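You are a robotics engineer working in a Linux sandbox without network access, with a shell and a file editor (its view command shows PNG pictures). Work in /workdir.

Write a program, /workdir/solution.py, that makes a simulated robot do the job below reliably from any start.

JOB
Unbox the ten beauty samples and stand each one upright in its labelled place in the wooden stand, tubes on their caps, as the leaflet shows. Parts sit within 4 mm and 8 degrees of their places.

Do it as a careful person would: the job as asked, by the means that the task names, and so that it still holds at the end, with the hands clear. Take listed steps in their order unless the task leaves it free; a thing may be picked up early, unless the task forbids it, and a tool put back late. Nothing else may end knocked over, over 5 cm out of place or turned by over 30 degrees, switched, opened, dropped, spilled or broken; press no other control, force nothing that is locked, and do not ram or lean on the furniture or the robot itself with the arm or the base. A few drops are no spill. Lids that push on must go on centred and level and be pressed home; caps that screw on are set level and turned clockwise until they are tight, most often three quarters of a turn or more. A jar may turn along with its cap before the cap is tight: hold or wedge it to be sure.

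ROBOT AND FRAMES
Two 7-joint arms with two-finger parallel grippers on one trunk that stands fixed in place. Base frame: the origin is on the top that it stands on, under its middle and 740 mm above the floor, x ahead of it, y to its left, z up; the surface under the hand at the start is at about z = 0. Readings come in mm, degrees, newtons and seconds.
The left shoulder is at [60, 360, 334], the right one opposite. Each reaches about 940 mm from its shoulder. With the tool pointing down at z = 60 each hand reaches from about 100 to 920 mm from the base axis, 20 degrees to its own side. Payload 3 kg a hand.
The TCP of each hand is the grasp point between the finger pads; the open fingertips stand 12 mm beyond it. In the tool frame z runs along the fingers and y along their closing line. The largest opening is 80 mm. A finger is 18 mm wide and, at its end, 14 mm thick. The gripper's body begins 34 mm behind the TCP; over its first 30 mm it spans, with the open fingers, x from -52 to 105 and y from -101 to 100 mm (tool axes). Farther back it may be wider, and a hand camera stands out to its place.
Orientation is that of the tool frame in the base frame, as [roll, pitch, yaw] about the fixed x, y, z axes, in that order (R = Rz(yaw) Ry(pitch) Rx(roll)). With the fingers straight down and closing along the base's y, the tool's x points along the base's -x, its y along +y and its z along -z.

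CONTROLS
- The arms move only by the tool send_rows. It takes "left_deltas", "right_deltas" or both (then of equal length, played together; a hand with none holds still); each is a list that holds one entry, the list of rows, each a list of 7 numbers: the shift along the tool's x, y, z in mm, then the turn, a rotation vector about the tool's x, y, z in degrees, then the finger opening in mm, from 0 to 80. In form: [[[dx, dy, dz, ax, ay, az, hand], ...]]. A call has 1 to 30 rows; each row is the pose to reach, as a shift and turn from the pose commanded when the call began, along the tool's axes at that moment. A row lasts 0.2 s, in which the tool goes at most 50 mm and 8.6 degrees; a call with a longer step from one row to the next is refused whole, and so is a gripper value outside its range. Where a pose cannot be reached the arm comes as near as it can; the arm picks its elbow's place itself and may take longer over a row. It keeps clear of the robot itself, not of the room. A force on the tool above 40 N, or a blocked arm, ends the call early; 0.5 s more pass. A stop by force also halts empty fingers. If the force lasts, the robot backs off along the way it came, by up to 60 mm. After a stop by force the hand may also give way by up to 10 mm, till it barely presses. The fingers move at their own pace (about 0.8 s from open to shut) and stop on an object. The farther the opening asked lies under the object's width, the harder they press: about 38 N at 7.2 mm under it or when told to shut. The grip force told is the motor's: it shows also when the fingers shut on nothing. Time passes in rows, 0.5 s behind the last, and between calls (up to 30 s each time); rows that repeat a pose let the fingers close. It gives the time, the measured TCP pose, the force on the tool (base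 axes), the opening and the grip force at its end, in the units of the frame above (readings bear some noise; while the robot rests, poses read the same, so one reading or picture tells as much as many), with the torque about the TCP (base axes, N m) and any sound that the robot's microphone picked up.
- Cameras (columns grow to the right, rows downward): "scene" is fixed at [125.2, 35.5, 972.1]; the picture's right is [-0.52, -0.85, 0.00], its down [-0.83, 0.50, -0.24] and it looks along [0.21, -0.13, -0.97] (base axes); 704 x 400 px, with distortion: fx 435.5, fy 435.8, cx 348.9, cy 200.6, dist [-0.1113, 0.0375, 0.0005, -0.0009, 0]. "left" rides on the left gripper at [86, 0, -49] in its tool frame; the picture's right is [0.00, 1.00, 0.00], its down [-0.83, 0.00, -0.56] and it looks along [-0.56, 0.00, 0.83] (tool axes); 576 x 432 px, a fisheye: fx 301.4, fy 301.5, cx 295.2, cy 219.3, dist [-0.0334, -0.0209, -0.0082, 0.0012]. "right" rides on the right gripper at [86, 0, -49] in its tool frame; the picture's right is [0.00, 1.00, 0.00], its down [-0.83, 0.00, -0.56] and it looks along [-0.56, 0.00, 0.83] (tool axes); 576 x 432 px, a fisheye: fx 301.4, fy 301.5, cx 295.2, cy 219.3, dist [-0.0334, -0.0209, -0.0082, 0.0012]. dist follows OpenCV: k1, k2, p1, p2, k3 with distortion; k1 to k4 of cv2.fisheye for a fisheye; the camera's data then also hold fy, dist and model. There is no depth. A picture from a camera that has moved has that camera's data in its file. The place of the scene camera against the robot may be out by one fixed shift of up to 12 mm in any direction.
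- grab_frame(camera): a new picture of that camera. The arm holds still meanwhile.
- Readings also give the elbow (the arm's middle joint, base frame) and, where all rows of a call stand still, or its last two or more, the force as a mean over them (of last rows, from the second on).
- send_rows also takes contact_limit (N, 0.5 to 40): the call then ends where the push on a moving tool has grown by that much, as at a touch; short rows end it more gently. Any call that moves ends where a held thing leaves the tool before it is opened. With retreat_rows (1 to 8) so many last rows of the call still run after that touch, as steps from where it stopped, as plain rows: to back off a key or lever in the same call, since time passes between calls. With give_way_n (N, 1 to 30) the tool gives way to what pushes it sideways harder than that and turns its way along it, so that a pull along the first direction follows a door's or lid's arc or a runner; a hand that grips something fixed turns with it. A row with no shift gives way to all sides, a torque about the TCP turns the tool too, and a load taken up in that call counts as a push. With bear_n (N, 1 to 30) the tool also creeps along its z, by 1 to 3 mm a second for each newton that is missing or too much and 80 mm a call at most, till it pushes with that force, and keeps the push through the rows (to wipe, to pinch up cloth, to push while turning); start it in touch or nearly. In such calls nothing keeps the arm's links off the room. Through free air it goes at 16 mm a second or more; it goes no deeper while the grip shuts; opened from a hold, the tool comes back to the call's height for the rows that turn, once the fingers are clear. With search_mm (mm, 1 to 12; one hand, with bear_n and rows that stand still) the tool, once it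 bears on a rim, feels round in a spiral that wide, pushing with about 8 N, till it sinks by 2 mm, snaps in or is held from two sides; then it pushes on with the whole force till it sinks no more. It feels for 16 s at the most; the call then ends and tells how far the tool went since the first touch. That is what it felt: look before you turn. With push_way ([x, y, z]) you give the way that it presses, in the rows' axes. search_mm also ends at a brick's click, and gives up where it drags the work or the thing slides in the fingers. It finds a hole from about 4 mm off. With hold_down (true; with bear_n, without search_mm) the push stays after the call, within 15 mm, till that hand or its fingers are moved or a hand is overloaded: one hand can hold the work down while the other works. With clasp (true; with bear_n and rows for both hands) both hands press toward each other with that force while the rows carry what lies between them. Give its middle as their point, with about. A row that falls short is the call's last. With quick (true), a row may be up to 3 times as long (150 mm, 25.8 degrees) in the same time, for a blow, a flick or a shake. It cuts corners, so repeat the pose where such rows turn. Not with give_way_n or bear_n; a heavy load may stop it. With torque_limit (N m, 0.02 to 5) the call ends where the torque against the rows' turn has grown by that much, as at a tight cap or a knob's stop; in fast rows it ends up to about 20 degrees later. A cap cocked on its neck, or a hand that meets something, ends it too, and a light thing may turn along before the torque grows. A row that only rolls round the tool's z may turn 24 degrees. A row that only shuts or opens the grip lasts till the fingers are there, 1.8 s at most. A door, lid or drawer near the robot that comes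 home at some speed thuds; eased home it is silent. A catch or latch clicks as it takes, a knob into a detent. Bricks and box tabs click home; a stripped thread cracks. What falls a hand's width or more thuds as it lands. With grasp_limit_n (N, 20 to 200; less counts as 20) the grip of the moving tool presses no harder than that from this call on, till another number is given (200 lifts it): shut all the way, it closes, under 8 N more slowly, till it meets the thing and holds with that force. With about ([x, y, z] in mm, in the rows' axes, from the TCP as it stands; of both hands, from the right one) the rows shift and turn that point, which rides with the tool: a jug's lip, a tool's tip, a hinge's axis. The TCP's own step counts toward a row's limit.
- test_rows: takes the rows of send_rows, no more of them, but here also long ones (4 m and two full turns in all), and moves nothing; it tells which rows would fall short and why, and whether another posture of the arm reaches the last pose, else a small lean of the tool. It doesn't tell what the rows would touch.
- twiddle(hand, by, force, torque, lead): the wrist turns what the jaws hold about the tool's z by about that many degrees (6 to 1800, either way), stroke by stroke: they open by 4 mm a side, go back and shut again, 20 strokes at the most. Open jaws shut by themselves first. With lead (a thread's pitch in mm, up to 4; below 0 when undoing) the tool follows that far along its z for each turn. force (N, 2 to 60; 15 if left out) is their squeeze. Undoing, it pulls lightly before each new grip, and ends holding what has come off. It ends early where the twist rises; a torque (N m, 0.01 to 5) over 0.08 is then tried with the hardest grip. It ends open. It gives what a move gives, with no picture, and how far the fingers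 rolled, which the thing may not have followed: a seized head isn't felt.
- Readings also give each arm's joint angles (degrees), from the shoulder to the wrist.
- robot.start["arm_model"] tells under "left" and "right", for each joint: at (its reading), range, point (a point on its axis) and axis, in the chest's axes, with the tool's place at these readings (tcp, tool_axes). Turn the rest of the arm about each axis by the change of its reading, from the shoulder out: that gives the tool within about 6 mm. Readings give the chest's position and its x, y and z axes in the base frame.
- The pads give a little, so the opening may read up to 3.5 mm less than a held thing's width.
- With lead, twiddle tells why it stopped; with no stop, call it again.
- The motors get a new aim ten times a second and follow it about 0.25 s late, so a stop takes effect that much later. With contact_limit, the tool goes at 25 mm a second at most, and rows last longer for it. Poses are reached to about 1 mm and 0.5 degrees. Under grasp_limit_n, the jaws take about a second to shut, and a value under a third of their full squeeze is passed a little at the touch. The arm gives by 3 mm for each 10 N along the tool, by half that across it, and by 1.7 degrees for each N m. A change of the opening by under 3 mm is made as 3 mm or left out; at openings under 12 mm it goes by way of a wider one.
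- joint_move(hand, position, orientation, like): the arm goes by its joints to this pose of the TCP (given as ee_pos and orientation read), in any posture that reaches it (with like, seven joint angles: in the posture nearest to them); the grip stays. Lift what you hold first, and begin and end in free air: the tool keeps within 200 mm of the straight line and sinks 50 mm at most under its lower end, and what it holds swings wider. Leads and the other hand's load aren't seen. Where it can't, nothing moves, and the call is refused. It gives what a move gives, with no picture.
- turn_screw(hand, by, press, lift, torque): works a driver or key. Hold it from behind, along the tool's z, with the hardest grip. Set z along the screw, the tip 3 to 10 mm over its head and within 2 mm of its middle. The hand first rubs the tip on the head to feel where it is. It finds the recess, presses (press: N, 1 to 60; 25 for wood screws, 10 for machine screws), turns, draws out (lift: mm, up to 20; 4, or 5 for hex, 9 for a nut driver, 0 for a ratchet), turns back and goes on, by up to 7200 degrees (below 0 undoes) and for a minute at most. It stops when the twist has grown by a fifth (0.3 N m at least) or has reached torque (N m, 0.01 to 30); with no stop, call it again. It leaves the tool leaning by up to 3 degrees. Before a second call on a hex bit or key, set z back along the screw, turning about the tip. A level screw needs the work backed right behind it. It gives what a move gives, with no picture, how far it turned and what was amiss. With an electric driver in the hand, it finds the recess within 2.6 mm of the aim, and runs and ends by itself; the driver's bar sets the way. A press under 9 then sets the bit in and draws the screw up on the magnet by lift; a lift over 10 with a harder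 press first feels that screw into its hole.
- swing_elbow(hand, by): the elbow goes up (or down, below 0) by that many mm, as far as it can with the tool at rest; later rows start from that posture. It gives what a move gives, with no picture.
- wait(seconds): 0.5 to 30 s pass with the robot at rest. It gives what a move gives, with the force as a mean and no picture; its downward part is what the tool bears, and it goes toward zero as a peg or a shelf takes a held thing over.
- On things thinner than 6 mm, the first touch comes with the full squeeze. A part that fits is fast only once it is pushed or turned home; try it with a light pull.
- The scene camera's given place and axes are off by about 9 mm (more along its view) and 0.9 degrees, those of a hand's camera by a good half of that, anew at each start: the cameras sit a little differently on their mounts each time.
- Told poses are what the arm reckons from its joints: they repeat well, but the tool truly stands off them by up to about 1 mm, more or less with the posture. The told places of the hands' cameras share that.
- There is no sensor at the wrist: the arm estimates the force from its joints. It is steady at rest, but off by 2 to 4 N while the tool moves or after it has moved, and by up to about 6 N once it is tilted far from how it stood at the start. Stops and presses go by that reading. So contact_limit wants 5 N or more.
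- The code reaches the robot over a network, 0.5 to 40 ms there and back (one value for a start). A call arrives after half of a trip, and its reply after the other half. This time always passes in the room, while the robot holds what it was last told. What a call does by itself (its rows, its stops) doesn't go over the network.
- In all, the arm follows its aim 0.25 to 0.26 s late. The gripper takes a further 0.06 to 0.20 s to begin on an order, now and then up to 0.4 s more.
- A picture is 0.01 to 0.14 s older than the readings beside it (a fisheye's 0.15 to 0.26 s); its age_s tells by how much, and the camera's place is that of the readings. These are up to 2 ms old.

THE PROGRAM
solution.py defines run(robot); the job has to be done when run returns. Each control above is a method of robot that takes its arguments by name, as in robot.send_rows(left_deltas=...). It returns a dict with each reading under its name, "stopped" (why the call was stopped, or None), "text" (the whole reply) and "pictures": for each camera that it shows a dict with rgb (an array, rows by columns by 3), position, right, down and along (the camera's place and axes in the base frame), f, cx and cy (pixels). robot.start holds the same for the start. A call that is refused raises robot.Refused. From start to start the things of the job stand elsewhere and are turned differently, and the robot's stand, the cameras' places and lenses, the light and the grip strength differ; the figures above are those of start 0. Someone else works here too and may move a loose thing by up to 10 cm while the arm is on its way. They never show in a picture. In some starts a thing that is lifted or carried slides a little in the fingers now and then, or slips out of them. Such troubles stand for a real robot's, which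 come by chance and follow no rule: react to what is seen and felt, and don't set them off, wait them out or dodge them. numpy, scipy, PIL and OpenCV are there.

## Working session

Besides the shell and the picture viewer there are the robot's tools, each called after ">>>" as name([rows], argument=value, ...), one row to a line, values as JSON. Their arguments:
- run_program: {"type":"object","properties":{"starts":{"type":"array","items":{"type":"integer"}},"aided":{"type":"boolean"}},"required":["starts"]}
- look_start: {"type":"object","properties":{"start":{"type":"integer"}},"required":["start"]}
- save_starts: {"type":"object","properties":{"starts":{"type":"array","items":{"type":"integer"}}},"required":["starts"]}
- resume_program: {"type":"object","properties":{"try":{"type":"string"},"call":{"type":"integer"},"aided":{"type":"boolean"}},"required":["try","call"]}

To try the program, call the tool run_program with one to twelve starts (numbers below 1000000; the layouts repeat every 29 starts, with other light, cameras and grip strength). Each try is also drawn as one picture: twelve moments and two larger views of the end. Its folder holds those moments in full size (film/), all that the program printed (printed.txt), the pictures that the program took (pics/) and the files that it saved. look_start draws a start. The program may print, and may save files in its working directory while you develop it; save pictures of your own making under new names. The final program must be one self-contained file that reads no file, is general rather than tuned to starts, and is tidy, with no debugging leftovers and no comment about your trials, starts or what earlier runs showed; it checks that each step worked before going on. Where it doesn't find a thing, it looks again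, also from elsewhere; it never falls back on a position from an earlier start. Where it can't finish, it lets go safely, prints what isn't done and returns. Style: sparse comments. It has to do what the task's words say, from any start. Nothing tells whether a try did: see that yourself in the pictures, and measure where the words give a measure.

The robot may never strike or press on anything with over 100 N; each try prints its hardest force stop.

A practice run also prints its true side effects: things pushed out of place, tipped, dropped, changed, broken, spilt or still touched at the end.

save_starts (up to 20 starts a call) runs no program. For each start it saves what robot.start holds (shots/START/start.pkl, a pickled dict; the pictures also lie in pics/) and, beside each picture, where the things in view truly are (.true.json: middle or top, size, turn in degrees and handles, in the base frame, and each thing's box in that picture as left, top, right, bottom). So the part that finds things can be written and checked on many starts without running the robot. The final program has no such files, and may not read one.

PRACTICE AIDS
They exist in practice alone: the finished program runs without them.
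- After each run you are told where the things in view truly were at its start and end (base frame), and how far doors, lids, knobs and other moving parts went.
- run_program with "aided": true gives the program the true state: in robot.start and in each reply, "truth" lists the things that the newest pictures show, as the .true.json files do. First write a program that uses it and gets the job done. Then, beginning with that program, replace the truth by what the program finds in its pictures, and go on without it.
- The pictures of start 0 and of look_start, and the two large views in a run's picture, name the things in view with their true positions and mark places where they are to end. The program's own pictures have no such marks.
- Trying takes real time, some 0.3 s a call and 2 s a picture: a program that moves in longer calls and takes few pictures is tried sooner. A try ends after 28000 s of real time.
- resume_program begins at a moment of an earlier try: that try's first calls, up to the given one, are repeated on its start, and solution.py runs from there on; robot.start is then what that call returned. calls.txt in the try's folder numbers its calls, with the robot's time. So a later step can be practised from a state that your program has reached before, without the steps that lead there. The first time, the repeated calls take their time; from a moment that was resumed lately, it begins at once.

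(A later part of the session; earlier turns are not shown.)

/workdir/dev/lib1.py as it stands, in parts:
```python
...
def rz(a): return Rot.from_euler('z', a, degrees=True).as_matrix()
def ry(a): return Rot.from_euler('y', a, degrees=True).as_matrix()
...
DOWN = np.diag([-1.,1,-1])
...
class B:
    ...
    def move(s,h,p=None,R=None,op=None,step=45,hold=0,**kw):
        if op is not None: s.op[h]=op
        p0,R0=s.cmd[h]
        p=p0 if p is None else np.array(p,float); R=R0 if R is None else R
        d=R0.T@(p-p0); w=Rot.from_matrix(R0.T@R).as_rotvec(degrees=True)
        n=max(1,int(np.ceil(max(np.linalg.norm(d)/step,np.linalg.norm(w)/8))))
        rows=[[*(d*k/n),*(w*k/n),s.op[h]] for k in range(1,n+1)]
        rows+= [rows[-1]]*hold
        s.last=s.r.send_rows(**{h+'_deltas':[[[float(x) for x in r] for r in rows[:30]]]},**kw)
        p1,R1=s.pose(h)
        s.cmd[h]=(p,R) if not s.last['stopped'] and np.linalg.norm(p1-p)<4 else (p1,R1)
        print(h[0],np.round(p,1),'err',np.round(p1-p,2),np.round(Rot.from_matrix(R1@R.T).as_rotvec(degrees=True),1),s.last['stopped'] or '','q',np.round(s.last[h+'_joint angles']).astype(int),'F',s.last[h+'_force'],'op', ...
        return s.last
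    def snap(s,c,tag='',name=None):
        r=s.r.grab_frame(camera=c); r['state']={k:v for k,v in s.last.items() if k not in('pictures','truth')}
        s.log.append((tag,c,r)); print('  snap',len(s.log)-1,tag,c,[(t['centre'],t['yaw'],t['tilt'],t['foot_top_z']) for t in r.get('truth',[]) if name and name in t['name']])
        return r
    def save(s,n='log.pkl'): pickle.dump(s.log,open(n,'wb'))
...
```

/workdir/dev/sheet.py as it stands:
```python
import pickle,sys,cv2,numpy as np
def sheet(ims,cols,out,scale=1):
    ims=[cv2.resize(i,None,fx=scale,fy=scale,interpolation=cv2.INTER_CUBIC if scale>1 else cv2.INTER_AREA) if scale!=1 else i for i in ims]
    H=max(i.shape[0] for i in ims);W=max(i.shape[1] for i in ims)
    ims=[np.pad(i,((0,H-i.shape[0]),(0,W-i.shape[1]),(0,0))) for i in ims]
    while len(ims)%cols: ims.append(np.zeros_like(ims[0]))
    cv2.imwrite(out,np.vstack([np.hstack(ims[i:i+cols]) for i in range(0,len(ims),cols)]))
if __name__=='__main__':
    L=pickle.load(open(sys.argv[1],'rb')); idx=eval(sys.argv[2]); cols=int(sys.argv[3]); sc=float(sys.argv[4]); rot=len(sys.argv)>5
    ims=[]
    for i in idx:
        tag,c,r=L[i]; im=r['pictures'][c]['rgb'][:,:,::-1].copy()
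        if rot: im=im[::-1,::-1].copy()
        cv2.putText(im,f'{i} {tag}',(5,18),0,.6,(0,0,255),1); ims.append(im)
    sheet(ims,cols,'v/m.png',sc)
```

>>> run_program(starts=[2], aided=true)

```text
start 2: the program ran to its end; ended at 79 s after 65 calls; force stops 0; side effects: none; picture: runs/005_start2/film.png
truly, at the start (base frame, mm): large taming cream sachet middle [446.0, 210.0, 54.0], turned -90.0 degrees; small taming cream sachet middle [446.0, 30.0, 44.0], turned -90.0 degrees; dry shampoo can middle [444.0, 117.0, 57.0], turned -90.0 degrees; mint mask tube middle [295.0, 215.0, 33.0], turned -90.0 degrees; mini hand cream tube middle [294.0, 37.0, 32.0], turned -90.0 degrees; square polish bottle middle [384.0, 25.0, 38.0], turned -90.0 degrees; scent vial middle [386.0, 225.0, 36.0], turned -90.0 degrees; square lipstick middle [384.0, 90.0, 39.0], turned -90.0 degrees; lip balm pot middle [384.0, 160.0, 23.0], turned -90.0 degrees; serum carton middle [293.0, 125.0, 34.0], turned -90.0 degrees; sample stand leaflet middle [612.0, -66.0, 133.0], turned -90.0 degrees; open july box middle [356.0, 125.0, 17.0], turned -90.0 degrees; sample stand middle [356.0, -220.0, 23.0], turned -90.0 degrees
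truly, at the end (base frame, mm): large taming cream sachet middle [401.0, -121.0, 76.0], turned -90.0 degrees; small taming cream sachet middle [397.0, -208.0, 66.0], turned -90.0 degrees; dry shampoo can middle [402.0, -278.0, 79.0], turned -90.0 degrees; mint mask tube middle [295.0, 215.0, 33.0], turned -90.0 degrees; mini hand cream tube middle [294.0, 37.0, 32.0], turned -90.0 degrees; square polish bottle middle [384.0, 25.0, 38.0], turned -90.0 degrees; scent vial middle [386.0, 225.0, 36.0], turned -90.0 degrees; square lipstick middle [384.0, 90.0, 39.0], turned -90.0 degrees; lip balm pot middle [384.0, 160.0, 23.0], turned -90.0 degrees; serum carton middle [293.0, 125.0, 34.0], turned -90.0 degrees; sample stand middle [356.0, -220.0, 23.0], turned -90.0 degrees; sample stand leaflet middle [612.0, -66.0, 133.0], turned -90.0 degrees; open july box middle [356.0, 125.0, 17.0], turned -90.0 degrees
 ]  q [ 36  31  16 113 -14  37 -30] F [1.3, 0.6, -0.2] op 55.1 0.0 t 59.2 
r [444. 117.  98.] err [-0.7 -0.8  0.2] [-0.1  0.  -0.1]  q [ 36  31  16 113 -14  37 -30] F [0.9, 0.4, 0.1] op 33.7 40.1 t 60.3 {'left_mean force': [0.15, 0.95, 0.1], 'right_mean force': [0.97, 0.42, 0.02]}
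  snap 15 grip shampoo right [([444.0, 117.0, 57.0], -90.0, 0, [4.0, 110.0])]
r [444. 117. 128.] err [-0.7 -1.2 -0.1] [-0.1  0.   0. ]  q [ 35  28  17 114 -12  40 -30] F [2.0, 0.4, -2.0] op 33.7 39.2 t 61.4 
r [444. 117. 238.] err [-1.5 -0.9 -0.8] [-0.2  0.  -0.1]  q [ 32  18  20 111  -8  53 -34] F [-1.5, 1.6, -2.4] op 33.7 39.7 t 62.5 
r [330.  60. 238.] err [-0.9 -1.  -0.1] [-0.1  0.  -0.1]  q [ 33  -1  24 135   1  46 -33] F [0.8, 2.4, -0.1] op 33.7 40.8 t 63.9 
  snap 16 held shampoo right [([329.0, 60.0, 197.0], -90.0, 0, [144.0, 250.0])]
l [330.  156.9 260.2] err [-0.2  -0.43  0.16] [-0.2 -0.3  0.1]  q [   9  -38   11  171   74   57 -122] F [1.2, 0.1, 0.0] op 79.9 0.1 t 67.2 
  snap 17 side shampoo left [([330.0, 60.0, 196.0], -90.0, 0, [143.0, 249.0])]
l [400. 420. 330.] err [-0.7 -0.3 -0.9] [-0.2  0.2 -0.1]  q [-44 -42  30 153  22  67 -29] F [-1.6, -0.6, -2.2] op 79.9 0.0 t 70.3 
r [ 402.  -278.5  238. ] err [-1.1 -0.8  0.2] [-0.1  0.  -0.1]  q [ 16 -27  -3 161  -2  46 -75] F [0.4, 2.0, 0.3] op 33.7 40.2 t 72.6 
r [ 402.  -278.5  146. ] err [-0.8 -0.3 -0.2] [-0.1  0.   0. ]  q [ 16 -12  -3 165  -2  26 -75] F [0.3, 1.4, 0.5] op 33.7 40.3 t 73.9 
  snap 18 hover shampoo right [([402.0, -278.0, 105.0], -90.0, 0, [52.0, 158.0])]
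r [ 402.  -278.5  108. ] err [-0.3 -0.3 12.2] [-0.1  0.   0. ] stopped in row 9 (right hand): the force on the tool changed by as much as was asked; the commanded pose now lies on the row's line, as far along as the tool got q [ 17  -6  -4 165  -1  21 -76] F [1.0, 0.8, 1.9] op 33.7 40.0 t 76.2 {'stopped in row 9 (right hand)': "the force on the tool changed by as much as was asked; the commanded pose now lies on the row's line, as far along as the tool got"}
  snap 19 in shampoo right [([402.0, -278.0, 79.0], -90.0, 0, [26.0, 132.0])]
r [ 401.7 -278.8  120.2] err [ 0.   0.  -0.1] [0. 0. 0.]  q [ 17  -6  -4 165  -1  21 -76] F [1.0, 0.7, 1.4] op 54.7 0.2 t 77.7 {'left_mean force': [-1.42, -0.92, -2.12], 'right_mean force': [0.96, 0.86, 1.26]}
r [ 402.  -278.5  200. ] err [ 0.  -0.5 -0.3] [-0.1  0.  -0.1]  q [ 16 -21  -3 163  -2  38 -75] F [0.4, 0.6, -0.1] op 54.7 0.0 t 78.9 
  snap 20 done shampoo right [([402.0, -278.0, 79.0], -90.0, 0, [26.0, 132.0])]
```

```bash
cd /workdir; sed -e "s/{'left_mean.*//; s/{'stopped in.*//; s/; the commanded pose now lies on the row's line, as far along as the tool got//" runs/005_start2/printed.txt | head -50; python3 dev/sheet.py runs/005_start2/log.pkl "[0,2,3,4,5,10,11,12,13,17,18,20]" 3 1.1 r
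```

```text
r [ 420. -100.  330.] err [-0.2  0.1  0.2] [ 0.  -0.1  0.1]  q [ 28 -18   7 138   2  60  34] F [1.5, 0.7, 0.2] op 79.9 0.0 t 1.5 
l [400. 400. 300.] err [ 0.2 -0.2 -0.2] [-0.  -0.2 -0. ]  q [ -4 -36  -3 157  -2  58  -5] F [0.5, -0.4, -1.8] op 79.9 0.0 t 2.8 
===== large
r [446. 210. 200.] err [-0.1  0.5 -0.1] [-0.   0.2  0.3]  q [ 40  34  19  92 -12  56 -27] F [-0.3, -0.3, 0.0] op 29.9 0.1 t 5.9 
r [446. 210. 137.] err [-0.3 -0.5  0.1] [0.1 0.1 0.2]  q [ 41  39  18  94 -14  50 -26] F [0.4, 0.8, 0.2] op 29.9 0.0 t 7.0 
  snap 0 pre large right [([446.0, 210.0, 54.0], -90.0, 0, [4.0, 104.0])]
r [446. 210.  92.] err [-0.3 -0.3  0.2] [-0.   0.2  0.2]  q [ 42  43  16  93 -16  46 -25] F [0.4, 1.1, 1.4] op 29.9 0.0 t 9.3 
r [446. 210.  92.] err [-0.2 -0.3  0.4] [-0.   0.2  0.2]  q [ 42  43  16  93 -16  46 -25] F [0.4, 1.0, 1.5] op 5.4 40.1 t 10.6 
  snap 1 grip large right [([446.0, 210.0, 54.0], -90.0, 0, [4.0, 104.0])]
r [446. 210. 122.] err [ 0.3 -0.2  0.1] [-0.   0.2  0.2]  q [ 41  40  17  94 -15  48 -26] F [0.7, 0.2, -2.7] op 5.4 40.1 t 11.8 
r [446. 210. 232.] err [ 0.6 -0.3  1. ] [-0.   0.2  0.2]  q [ 40  31  20  91 -12  60 -28] F [0.0, 0.6, -0.5] op 5.4 39.8 t 13.1 
r [330.  60. 232.] err [ 0.2 -0.1 -0.1] [-0.   0.2  0.1]  q [ 33   0  24 135   0  45 -33] F [1.3, 1.8, -1.4] op 5.4 39.9 t 14.8 
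  snap 2 held large right [([330.0, 60.0, 194.0], -90.0, 0, [143.0, 244.0])]
l [330.  156.9 254.2] err [-0.4  -0.33  0.26] [-0.2 -0.3 -0.1]  q [  17  -36    3  172   72   52 -122] F [1.3, 0.7, -0.4] op 79.9 0.1 t 18.1 
  snap 3 side large left [([330.0, 61.0, 194.0], -90.0, 0, [144.0, 244.0])]
l [400. 420. 330.] err [-0.1  0.1 -0.1] [-0.3  0.  -0. ]  q [-38 -40  25 153  18  66 -26] F [-1.7, -1.5, -2.4] op 79.9 0.1 t 21.2 
r [ 401.  -121.7  232. ] err [-0.4 -0.6 -0.3] [ 0.2  0.1 -0.1]  q [ 24 -14  11 151   4  44 -58] F [-0.1, 1.9, 0.7] op 5.4 40.1 t 22.8 
r [ 401.  -121.7  140. ] err [-0.3 -0.4  0.7] [ 0.2  0.1 -0.2]  q [ 23  -1  12 154   1  27 -56] F [-0.5, 1.0, 1.5] op 5.4 40.4 t 24.1 
  snap 4 hover large right [([401.0, -121.0, 102.0], -90.0, 0, [52.0, 152.0])]
r [ 401.  -121.7  102. ] err [ 0.1 -0.1 12.3] [ 0.1  0.1 -0.1] stopped in row 9 (right hand): the force on the tool changed by as much as was asked q [ 23   4  11 153  -2  23 -54] F [0.6, 0.7, 1.6] op 5.4 40.4 t 26.4 
  snap 5 in large right [([401.0, -121.0, 76.0], -90.0, 0, [26.0, 126.0])]
r [ 401.1 -121.8  114.3] err [0. 0. 0.] [0. 0. 0.]  q [ 23   4  11 153  -2  23 -54] F [0.5, 0.4, 1.2] op 30.3 0.1 t 27.9 
r [ 401.  -121.7  200. ] err [-0.7 -0.1  0.5] [-0.1  0.  -0.1]  q [ 24 -10  12 152   3  38 -57] F [0.5, 1.0, -1.0] op 30.3 0.2 t 29.0 
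  snap 6 done large right [([401.0, -121.0, 76.0], -90.0, 0, [26.0, 126.0])]
===== small
r [446.  30. 200.] err [-0.4  0.4  0. ] [-0.3  0.1 -0.1]  q [ 28  11  17 126  -5  44 -41] F [-0.4, -0.3, 0.8] op 30.3 0.1 t 30.4 
r [446.  30. 117.] err [-0.9 -0.1 -0.1] [-0.1  0.  -0.1]  q [ 30  20  15 128 -10  33 -38] F [0.5, 1.3, 1.0] op 30.3 0.0 t 31.5 
  snap 7 pre small right [([446.0, 30.0, 44.0], -90.0, 0, [4.0, 84.0])]
r [446.  30.  72.] err [-0.4  0.6 -0.1] [-0.1  0.   0. ]  q [ 31  27  14 127 -13  28 -36] F [0.0, 0.2, 1.7] op 30.3 0.2 t 33.8 
r [446.  30.  72.] err [-0.4  0.4 -0.2] [-0.1  0.   0. ]  q [ 31  27  14 127 -13  28 -36] F [0.3, 0.4, 1.9] op 4.1 40.1 t 35.1 
  snap 8 grip small right [([446.0, 30.0, 44.0], -90.0, 0, [4.0, 84.0])]
r [446.  30. 102.] err [-0.2 -0.5  0.1] [-0.1  0.   0. ]  q [ 30  22  15 127 -11  31 -37] F [-0.2, 1.3, -1.3] op 4.1 39.7 t 36.3 
r [446.  30. 212.] err [-0.5  0.1  0. ] [-0.1  0.  -0.1]  q [ 27  10  19 126  -4  45 -41] F [-0.2, 1.8, -0.6] op 4.1 40.0 t 37.4 
r [330.  60. 212.] err [-1.2  0.  -0.4] [-0.1  0.  -0.1]  q [ 33   2  25 136  -1  42 -32] F [1.1, 1.8, 1.0] op 4.1 40.2 t 38.7 
  snap 9 held small right [([329.0, 60.0, 184.0], -90.0, 0, [144.0, 224.0])]
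l [330.  156.9 234.2] err [-0.8  -0.53  1.26] [-0.4 -0.1 -0. ]  q [   8  -33   12  172   79   55 -128] F [0.4, -1.9, -0.8] op 79.9 0.1 t 42.0 
  snap 10 side small left [([330.0, 60.0, 184.0], -90.0, 0, [144.0, 224.0])]
l [400. 420. 330.] err [-0.4  0.  -0.3] [-0.3 -0.   0.2]  q [-44 -43  31 153  22  68 -29] F [0.4, 0.5, 0.2] op 79.9 0.1 t 45.2 
r [ 401. -208.  212.] err [-0.4 -0.4  0. ] [ 0.   0.  -0.1]  q [ 20 -19   5 159   2  40 -68] F [0.5, 2.5, 1.0] op 4.1 40.3 t 47.1 
r [ 401. -208.  120.] err [0.2 0.2 0.2] [-0.1  0.   0. ]  q [ 19  -3   5 161   0  22 -66] F [0.0, 0.9, 0.9] op 4.1 40.0 t 48.4 
  snap 11 hover small right [([401.0, -208.0, 92.0], -90.0, 0, [52.0, 132.0])]
r [ 401. -208.   82.] err [ 0.3  0.5 11.9] [-0.1  0.   0. ] stopped in row 9 (right hand): the force on the tool changed by as much as was asked q [ 18   3   5 161  -1  17 -65] F [0.5, 1.4, 1.9] op 4.1 39.4 t 50.7 
  snap 12 in small right [([401.0, -208.0, 66.0], -90.0, 1, [26.0, 106.0])]
r [ 401.3 -207.5   93.9] err [-0.3 -0.4  0. ] [0. 0. 0.]  q [ 18   3   5 161  -1  16 -65] F [0.6, 1.5, 1.5] op 29.9 0.1 t 52.3 
r [ 401. -208.  200.] err [-1.1 -0.9  0. ] [-0.1  0.  -0.1]  q [ 19 -18   5 160   2  38 -68] F [0.2, 2.3, -1.3] op 29.9 0.0 t 53.6 
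  snap 13 done small right [([397.0, -208.0, 66.0], -90.0, 5, [26.0, 106.0])]
===== shampoo
r [444. 117. 200.] err [-0.4 -0.4  0.1] [-0.3  0.  -0.1]  q [ 34  21  19 112  -9  49 -33] F [-0.3, 0.5, -0.8] op 55.1 0.1 t 55.7 
r [444. 117. 143.] err [-1.4 -0.1  0.1] [-0.1  0.  -0.1]  q [ 34  26  17 114 -12  42 -31] F [-0.2, 0.9, 1.2] op 55.1 0.0 t 56.8 
  snap 14 pre shampoo right [([444.0, 117.0, 57.0], -90.0, 0, [4.0, 110.0])]
```

View /workdir/v/m.png

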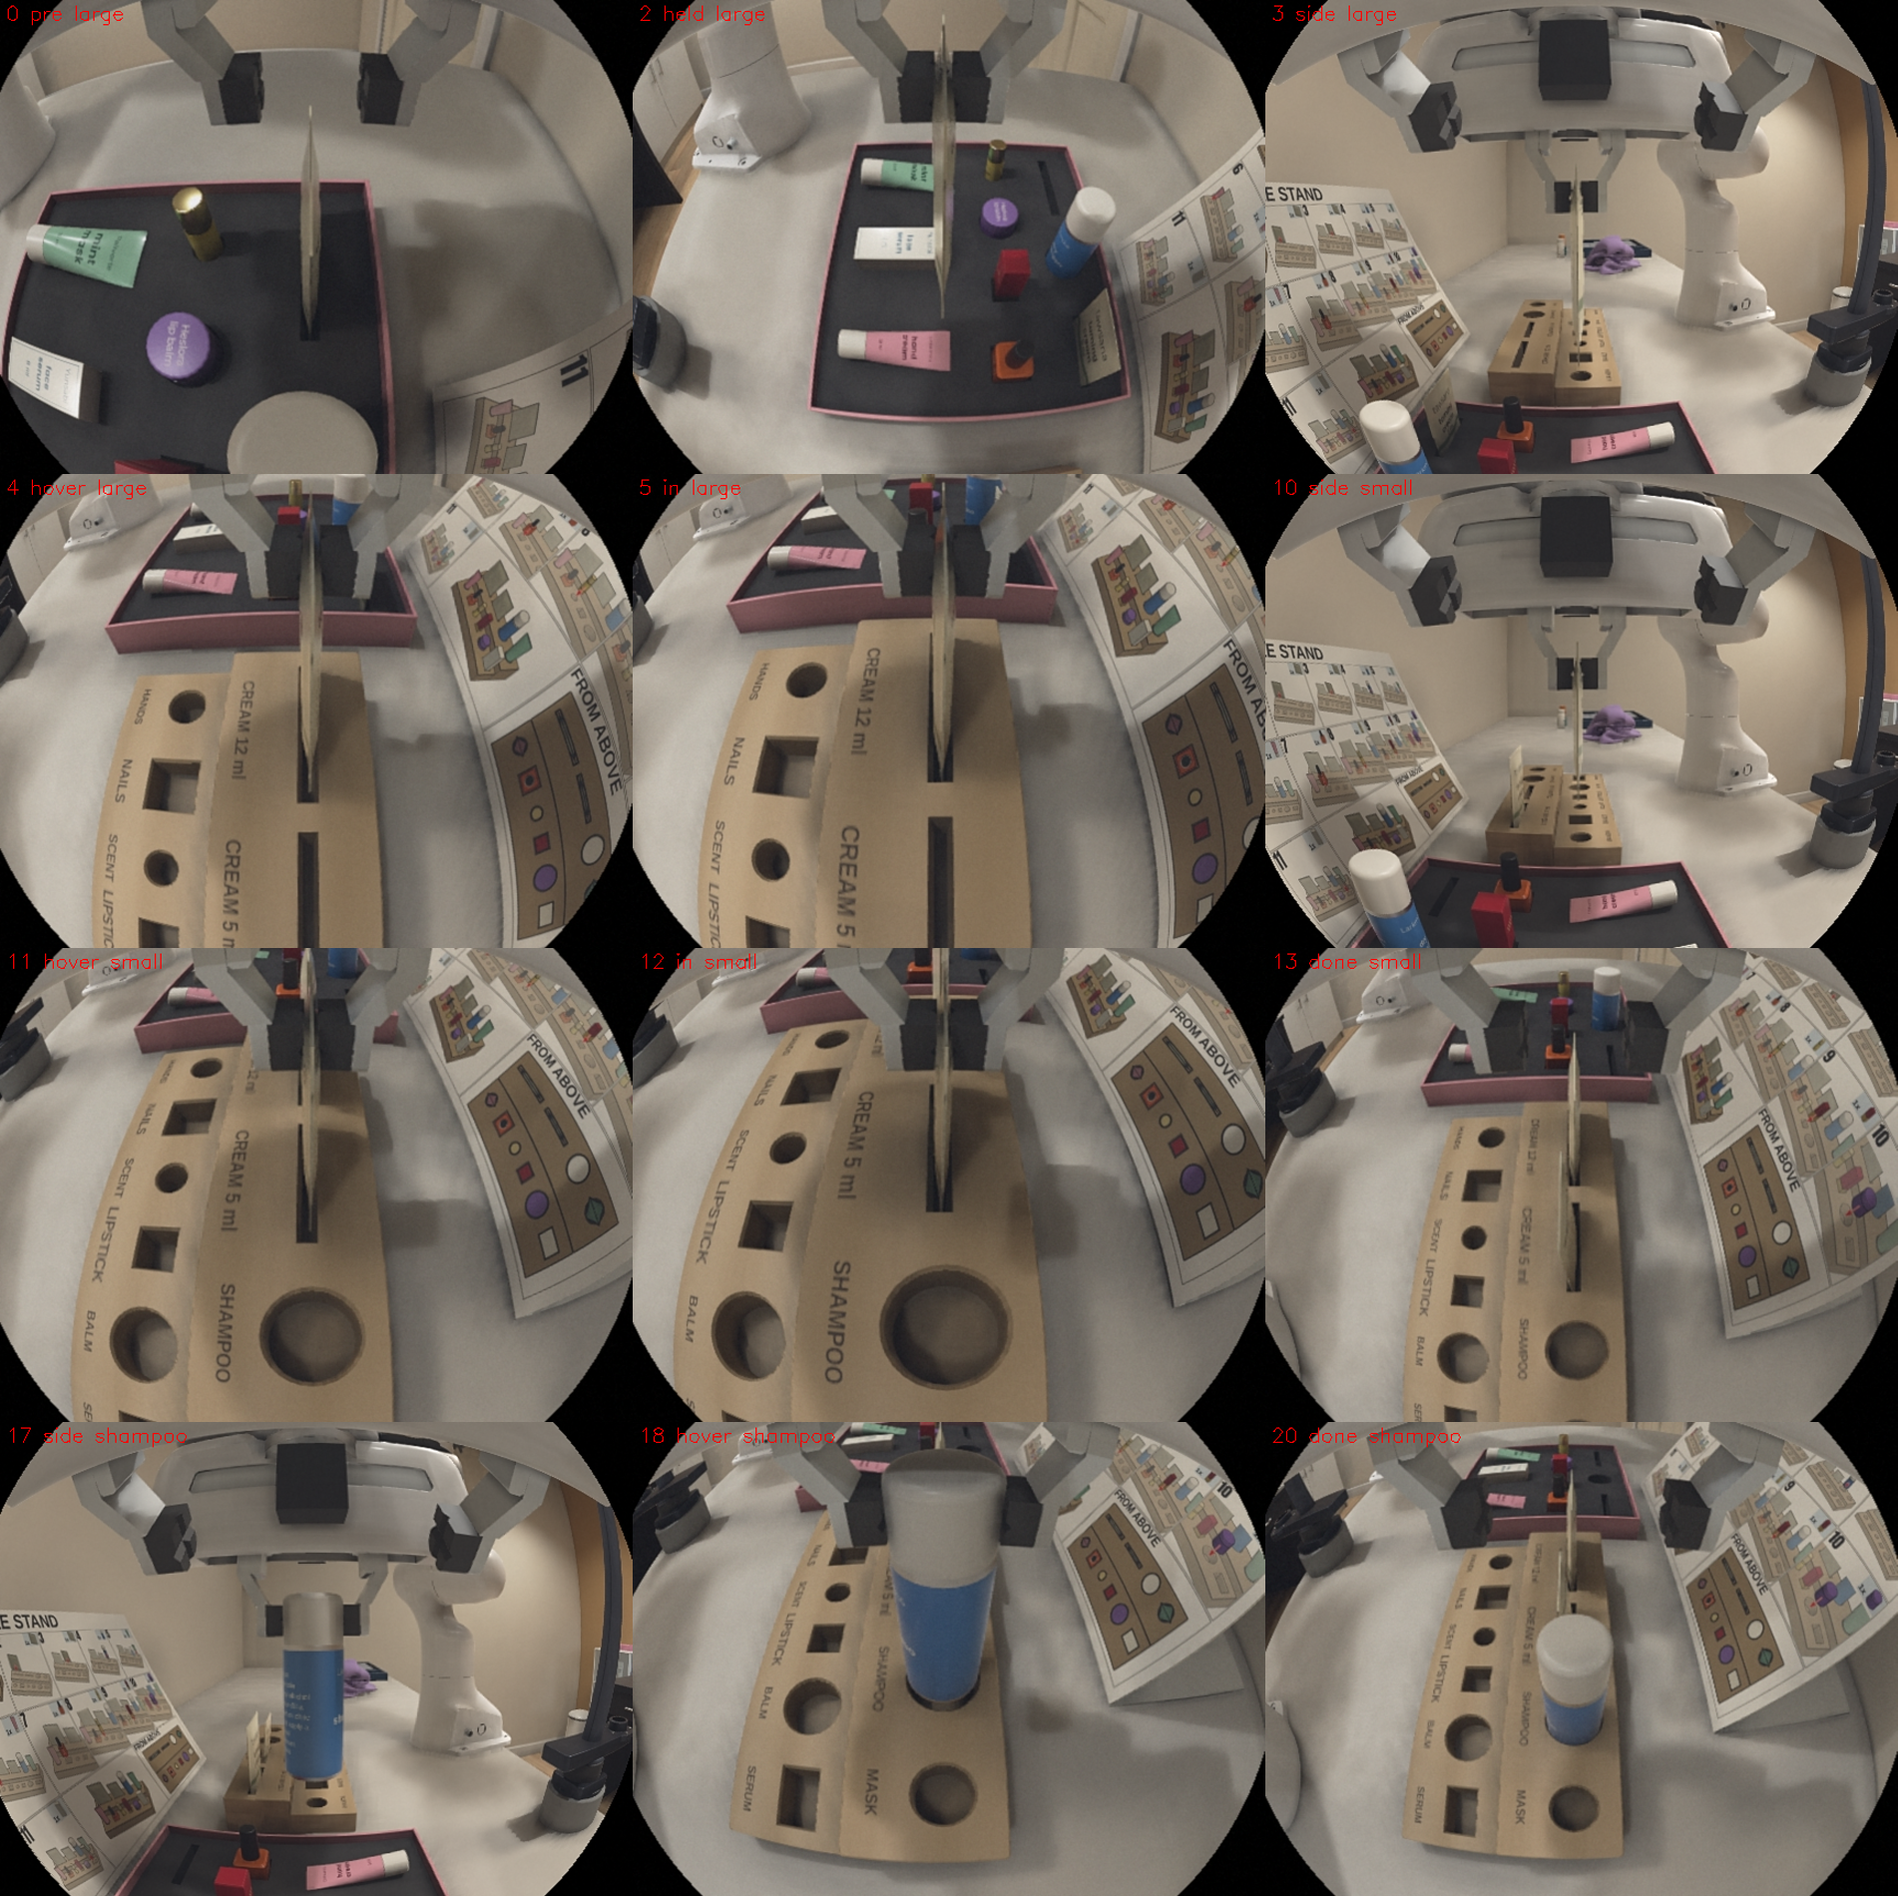

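```bash
cd /workdir && python3 - <<'EOF'
s=open('dev/lib1.py').read()
s=s.replace("s.last['stopped'] or ''","(s.last['stopped'] or '')[:90]").replace(",{k:v for k,v in s.last.items() if k not in s.r.start and 'allow' not in k} or '')",",{k:v for k,v in s.last.items() if k not in s.r.start and 'allow' not in k and 'mean' not in k and 'stopped' not in k} or '')")
open('dev/lib1.py','w').write(s)
EOF
cat > dev/e3.py <<'EOF'
def run(robot):
    b=B(robot)
    S=np.array([356,-220,0.])
    b.move('right',[420,-150,330],DOWN)
    b.move('left',[400,400,300],DOWN)
    R=rz(90)@DOWN
    b.move('right',[446,30,200],R,op=30)
    for z in (93,90,86,80):
        b.move('right',[446,30,z],R); b.move('right',op=0,hold=1); b.move('right',op=20,hold=2); b.snap('right','sach','small')
    b.move('right',[446,30,200],R)
    b.move('right',[400,-150,330],R)
    def ho(name,c,tilt,L,hg,ht,yaw,op,op2,hole,top):
        print('=====',name)
        ax=ry(tilt)@[0,0,1]; foot=np.array(c)-ax*L/2
        g=foot+ax*hg; dz=max(0,38-g[2]); g[2]+=dz
        Rg=ry(tilt-90)@DOWN
        b.move('left',[g[0],g[1],200],Rg,op=op)
        b.move('left',g+[0,0,45],hold=1); b.snap('left','pre '+name,name)
        b.move('left',g,contact_limit=8)
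        b.move('left',op=0,hold=1); b.snap('left','grip '+name,name)
        b.move('left',g+[0,0,160],hold=1); b.snap('left','held '+name,name)
        Hf=np.array([400,90,190.])
        b.move('left',Hf+[-dz,0,hg],ry(-90)@DOWN,hold=1); b.snap('left','up '+name,name)
        R=rz(yaw)@DOWN
        b.move('right',Hf+[0,-60,ht+90],R,op=op2,hold=1);b.snap('right','far '+name,name)
        b.move('right',Hf+[0,0,ht+45],R,hold=1);b.snap('right','pre2 '+name,name)
        b.move('right',Hf+[0,0,ht],R,contact_limit=8)
        b.move('right',op=0,hold=1);b.snap('right','both '+name,name)
        b.move('left',op=op+10,hold=2);b.snap('left','let '+name,name)
        b.move('left',Hf+[-60,0,hg],hold=1);b.snap('left','back '+name,name)
        b.move('right',Hf+[0,-60,ht],R,hold=1);b.snap('right','held2 '+name,name)
        b.move('left',[330,300,280],DOWN)
        h=S[:2]+hole
        b.move('right',[*h,ht+190],R)
        b.move('right',[*h,ht+top+6],R,hold=1); b.snap('right','hover '+name,name)
        b.move('right',[*h,ht+top-26],R,step=4,contact_limit=6); b.snap('right','in '+name,name)
        b.move('right',op=op2,hold=2)
        b.move('right',[*h,220],R,hold=1); b.snap('right','done '+name,name)
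    ho('mask',[295,215,33],99,95,12,82,90,50,30,[46,-118.8],46)
    ho('hand cream',[294,37,32],99,85,12,66,0,45,46,[-30,123.5],28)
    ho('serum',[293,125,34],90,75,14,64,0,52,48,[-30,-122.7],28)
    b.save()
EOF
cat dev/lib1.py dev/e3.py > solution.py
```

```text
(no output)
```

>>> run_program(starts=[2], aided=true)

```text
start 2: the program ran to its end; ended at 124 s after 117 calls; force stops 0; side effects: none; picture: runs/006_start2/film.png
truly, at the start (base frame, mm): large taming cream sachet middle [446.0, 210.0, 54.0], turned -90.0 degrees; small taming cream sachet middle [446.0, 30.0, 44.0], turned -90.0 degrees; dry shampoo can middle [444.0, 117.0, 57.0], turned -90.0 degrees; mint mask tube middle [295.0, 215.0, 33.0], turned -90.0 degrees; mini hand cream tube middle [294.0, 37.0, 32.0], turned -90.0 degrees; square polish bottle middle [384.0, 25.0, 38.0], turned -90.0 degrees; scent vial middle [386.0, 225.0, 36.0], turned -90.0 degrees; square lipstick middle [384.0, 90.0, 39.0], turned -90.0 degrees; lip balm pot middle [384.0, 160.0, 23.0], turned -90.0 degrees; serum carton middle [293.0, 125.0, 34.0], turned -90.0 degrees; sample stand leaflet middle [612.0, -66.0, 133.0], turned -90.0 degrees; open july box middle [356.0, 125.0, 17.0], turned -90.0 degrees; sample stand middle [356.0, -220.0, 23.0], turned -90.0 degrees
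truly, at the end (base frame, mm): large taming cream sachet middle [455.0, 212.0, 54.0], turned -92.0 degrees; small taming cream sachet middle [444.0, 32.0, 44.0], turned -92.0 degrees; dry shampoo can middle [449.0, 119.0, 57.0], turned -92.0 degrees; mint mask tube middle [309.0, 184.0, 33.0], turned -91.0 degrees; mini hand cream tube middle [326.0, -96.0, 51.0], turned -92.0 degrees; square polish bottle middle [386.0, 30.0, 38.0], turned -92.0 degrees; scent vial middle [396.0, 230.0, 36.0], turned -92.0 degrees; square lipstick middle [388.0, 95.0, 39.0], turned -92.0 degrees; lip balm pot middle [392.0, 165.0, 23.0], turned -93.0 degrees; serum carton middle [300.0, 126.0, 34.0], turned -92.0 degrees; open july box middle [362.0, 131.0, 17.0], turned -92.0 degrees; sample stand middle [356.0, -220.0, 23.0], turned -90.0 degrees; sample stand leaflet middle [612.0, -66.0, 133.0], turned -90.0 degrees
[300.0, 126.0, 34.0], -92.0, 90, [24.0, 44.0])]
r [400.  90. 254.] err [ -5.7 -19.2   4.3] [ 0.1  0.3 -0.2]  q [158 -82 -77 118 -76  97  98] F [0.3, -0.5, 1.2] op 49.0 0.0 t 106.6 {'right hand out of reach, approached as far as the arm can': 'row 3 (row 3: the arm would meet the other arm; short by 20.0 mm and 0.0 degrees)'}
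r [394.3  70.8 258.3] err [0. 0. 0.] [0. 0. 0.]  q [158 -82 -77 118 -76  97  98] F [0.3, -0.5, 1.1] op 0.0 28.1 t 107.9 
  snap 36 both serum right [([300.0, 126.0, 34.0], -92.0, 90, [24.0, 44.0])]
l [281.4 120.8 198.9] err [0.1 0.  0.1] [ 0.  -0.1  0. ]  q [ 34  -4  35 149 140 -32 -77] F [0.3, -0.4, 0.4] op 61.9 0.0 t 109.7 
  snap 37 let serum left [([300.0, 126.0, 34.0], -92.0, 90, [24.0, 44.0])]
l [340.  90. 204.] err [-58.5  30.8  -5. ] [ 0.  -0.1  0. ]  q [ 34  -4  35 149 140 -32 -77] F [0.5, -0.4, 0.5] op 61.9 0.0 t 110.4 {'left hand out of reach, approached as far as the arm can': 'row 1 (row 1: the arm would meet the other arm; short by 33.0 mm and 0.0 degrees)'}
  snap 38 back serum left [([300.0, 126.0, 34.0], -92.0, 90, [24.0, 44.0])]
r [400.  30. 254.] err [-0.3 -0.3  0.7] [ 0.  -0.2  0.3]  q [150 -80 -77 124 -75  95  95] F [0.3, 1.7, -0.2] op 0.0 28.0 t 111.3 
  snap 39 held2 serum right [([300.0, 126.0, 34.0], -92.0, 90, [24.0, 44.0])]
l [330. 300. 280.] err [ -33.1 -123.2  -56.9] [ -0.3 -16.5  -0.4]  q [  34  -12   16  149  163  -33 -117] F [-1.7, 0.4, 0.0] op 61.9 0.1 t 112.4 {'left hand out of reach, approached as far as the arm can': 'row 2 (row 2: joint 5, 6 at its end (1 is at the shoulder); short by 18.0 mm and 2.0 degrees)'}
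r [ 326.  -342.7  254. ] err [ 1.1 -0.7  0.2] [-0.1 -0.2  0.3]  q [ 62 -84 -58 167 -58  91  51] F [0.1, 1.6, 1.1] op 0.0 28.2 t 114.9 
r [ 326.  -342.7   98. ] err [ 2.4 -0.7  0. ] [-0.1 -0.   0.4]  q [-57 -50  88 172  82  50 -47] F [0.8, 1.5, 1.6] op 0.0 28.3 t 118.8 
  snap 40 hover serum right [([300.0, 126.0, 34.0], -92.0, 90, [24.0, 44.0])]
r [ 326.  -342.7   66. ] err [ 2.5 -0.6  0.5] [-0.1 -0.   0.4]  q [-66 -47 100 169  90  46 -52] F [1.0, 0.5, 1.5] op 0.0 28.5 t 120.9 
  snap 41 in serum right [([300.0, 126.0, 34.0], -92.0, 90, [24.0, 44.0])]
r [ 326.  -342.7   66. ] err [ 2.4 -0.6  0.4] [-0.1 -0.   0.4]  q [-66 -47 100 170  90  46 -52] F [1.0, 0.3, 1.4] op 47.6 0.1 t 122.6 
r [ 326.  -342.7  220. ] err [ 1.5 -0.2 -0.1] [ 0.  -0.3  0.3]  q [-44 -68  57 171  54  72 -37] F [1.4, 1.9, 0.9] op 47.6 0.1 t 124.2 
  snap 42 done serum right [([300.0, 126.0, 34.0], -92.0, 90, [24.0, 44.0])]
```

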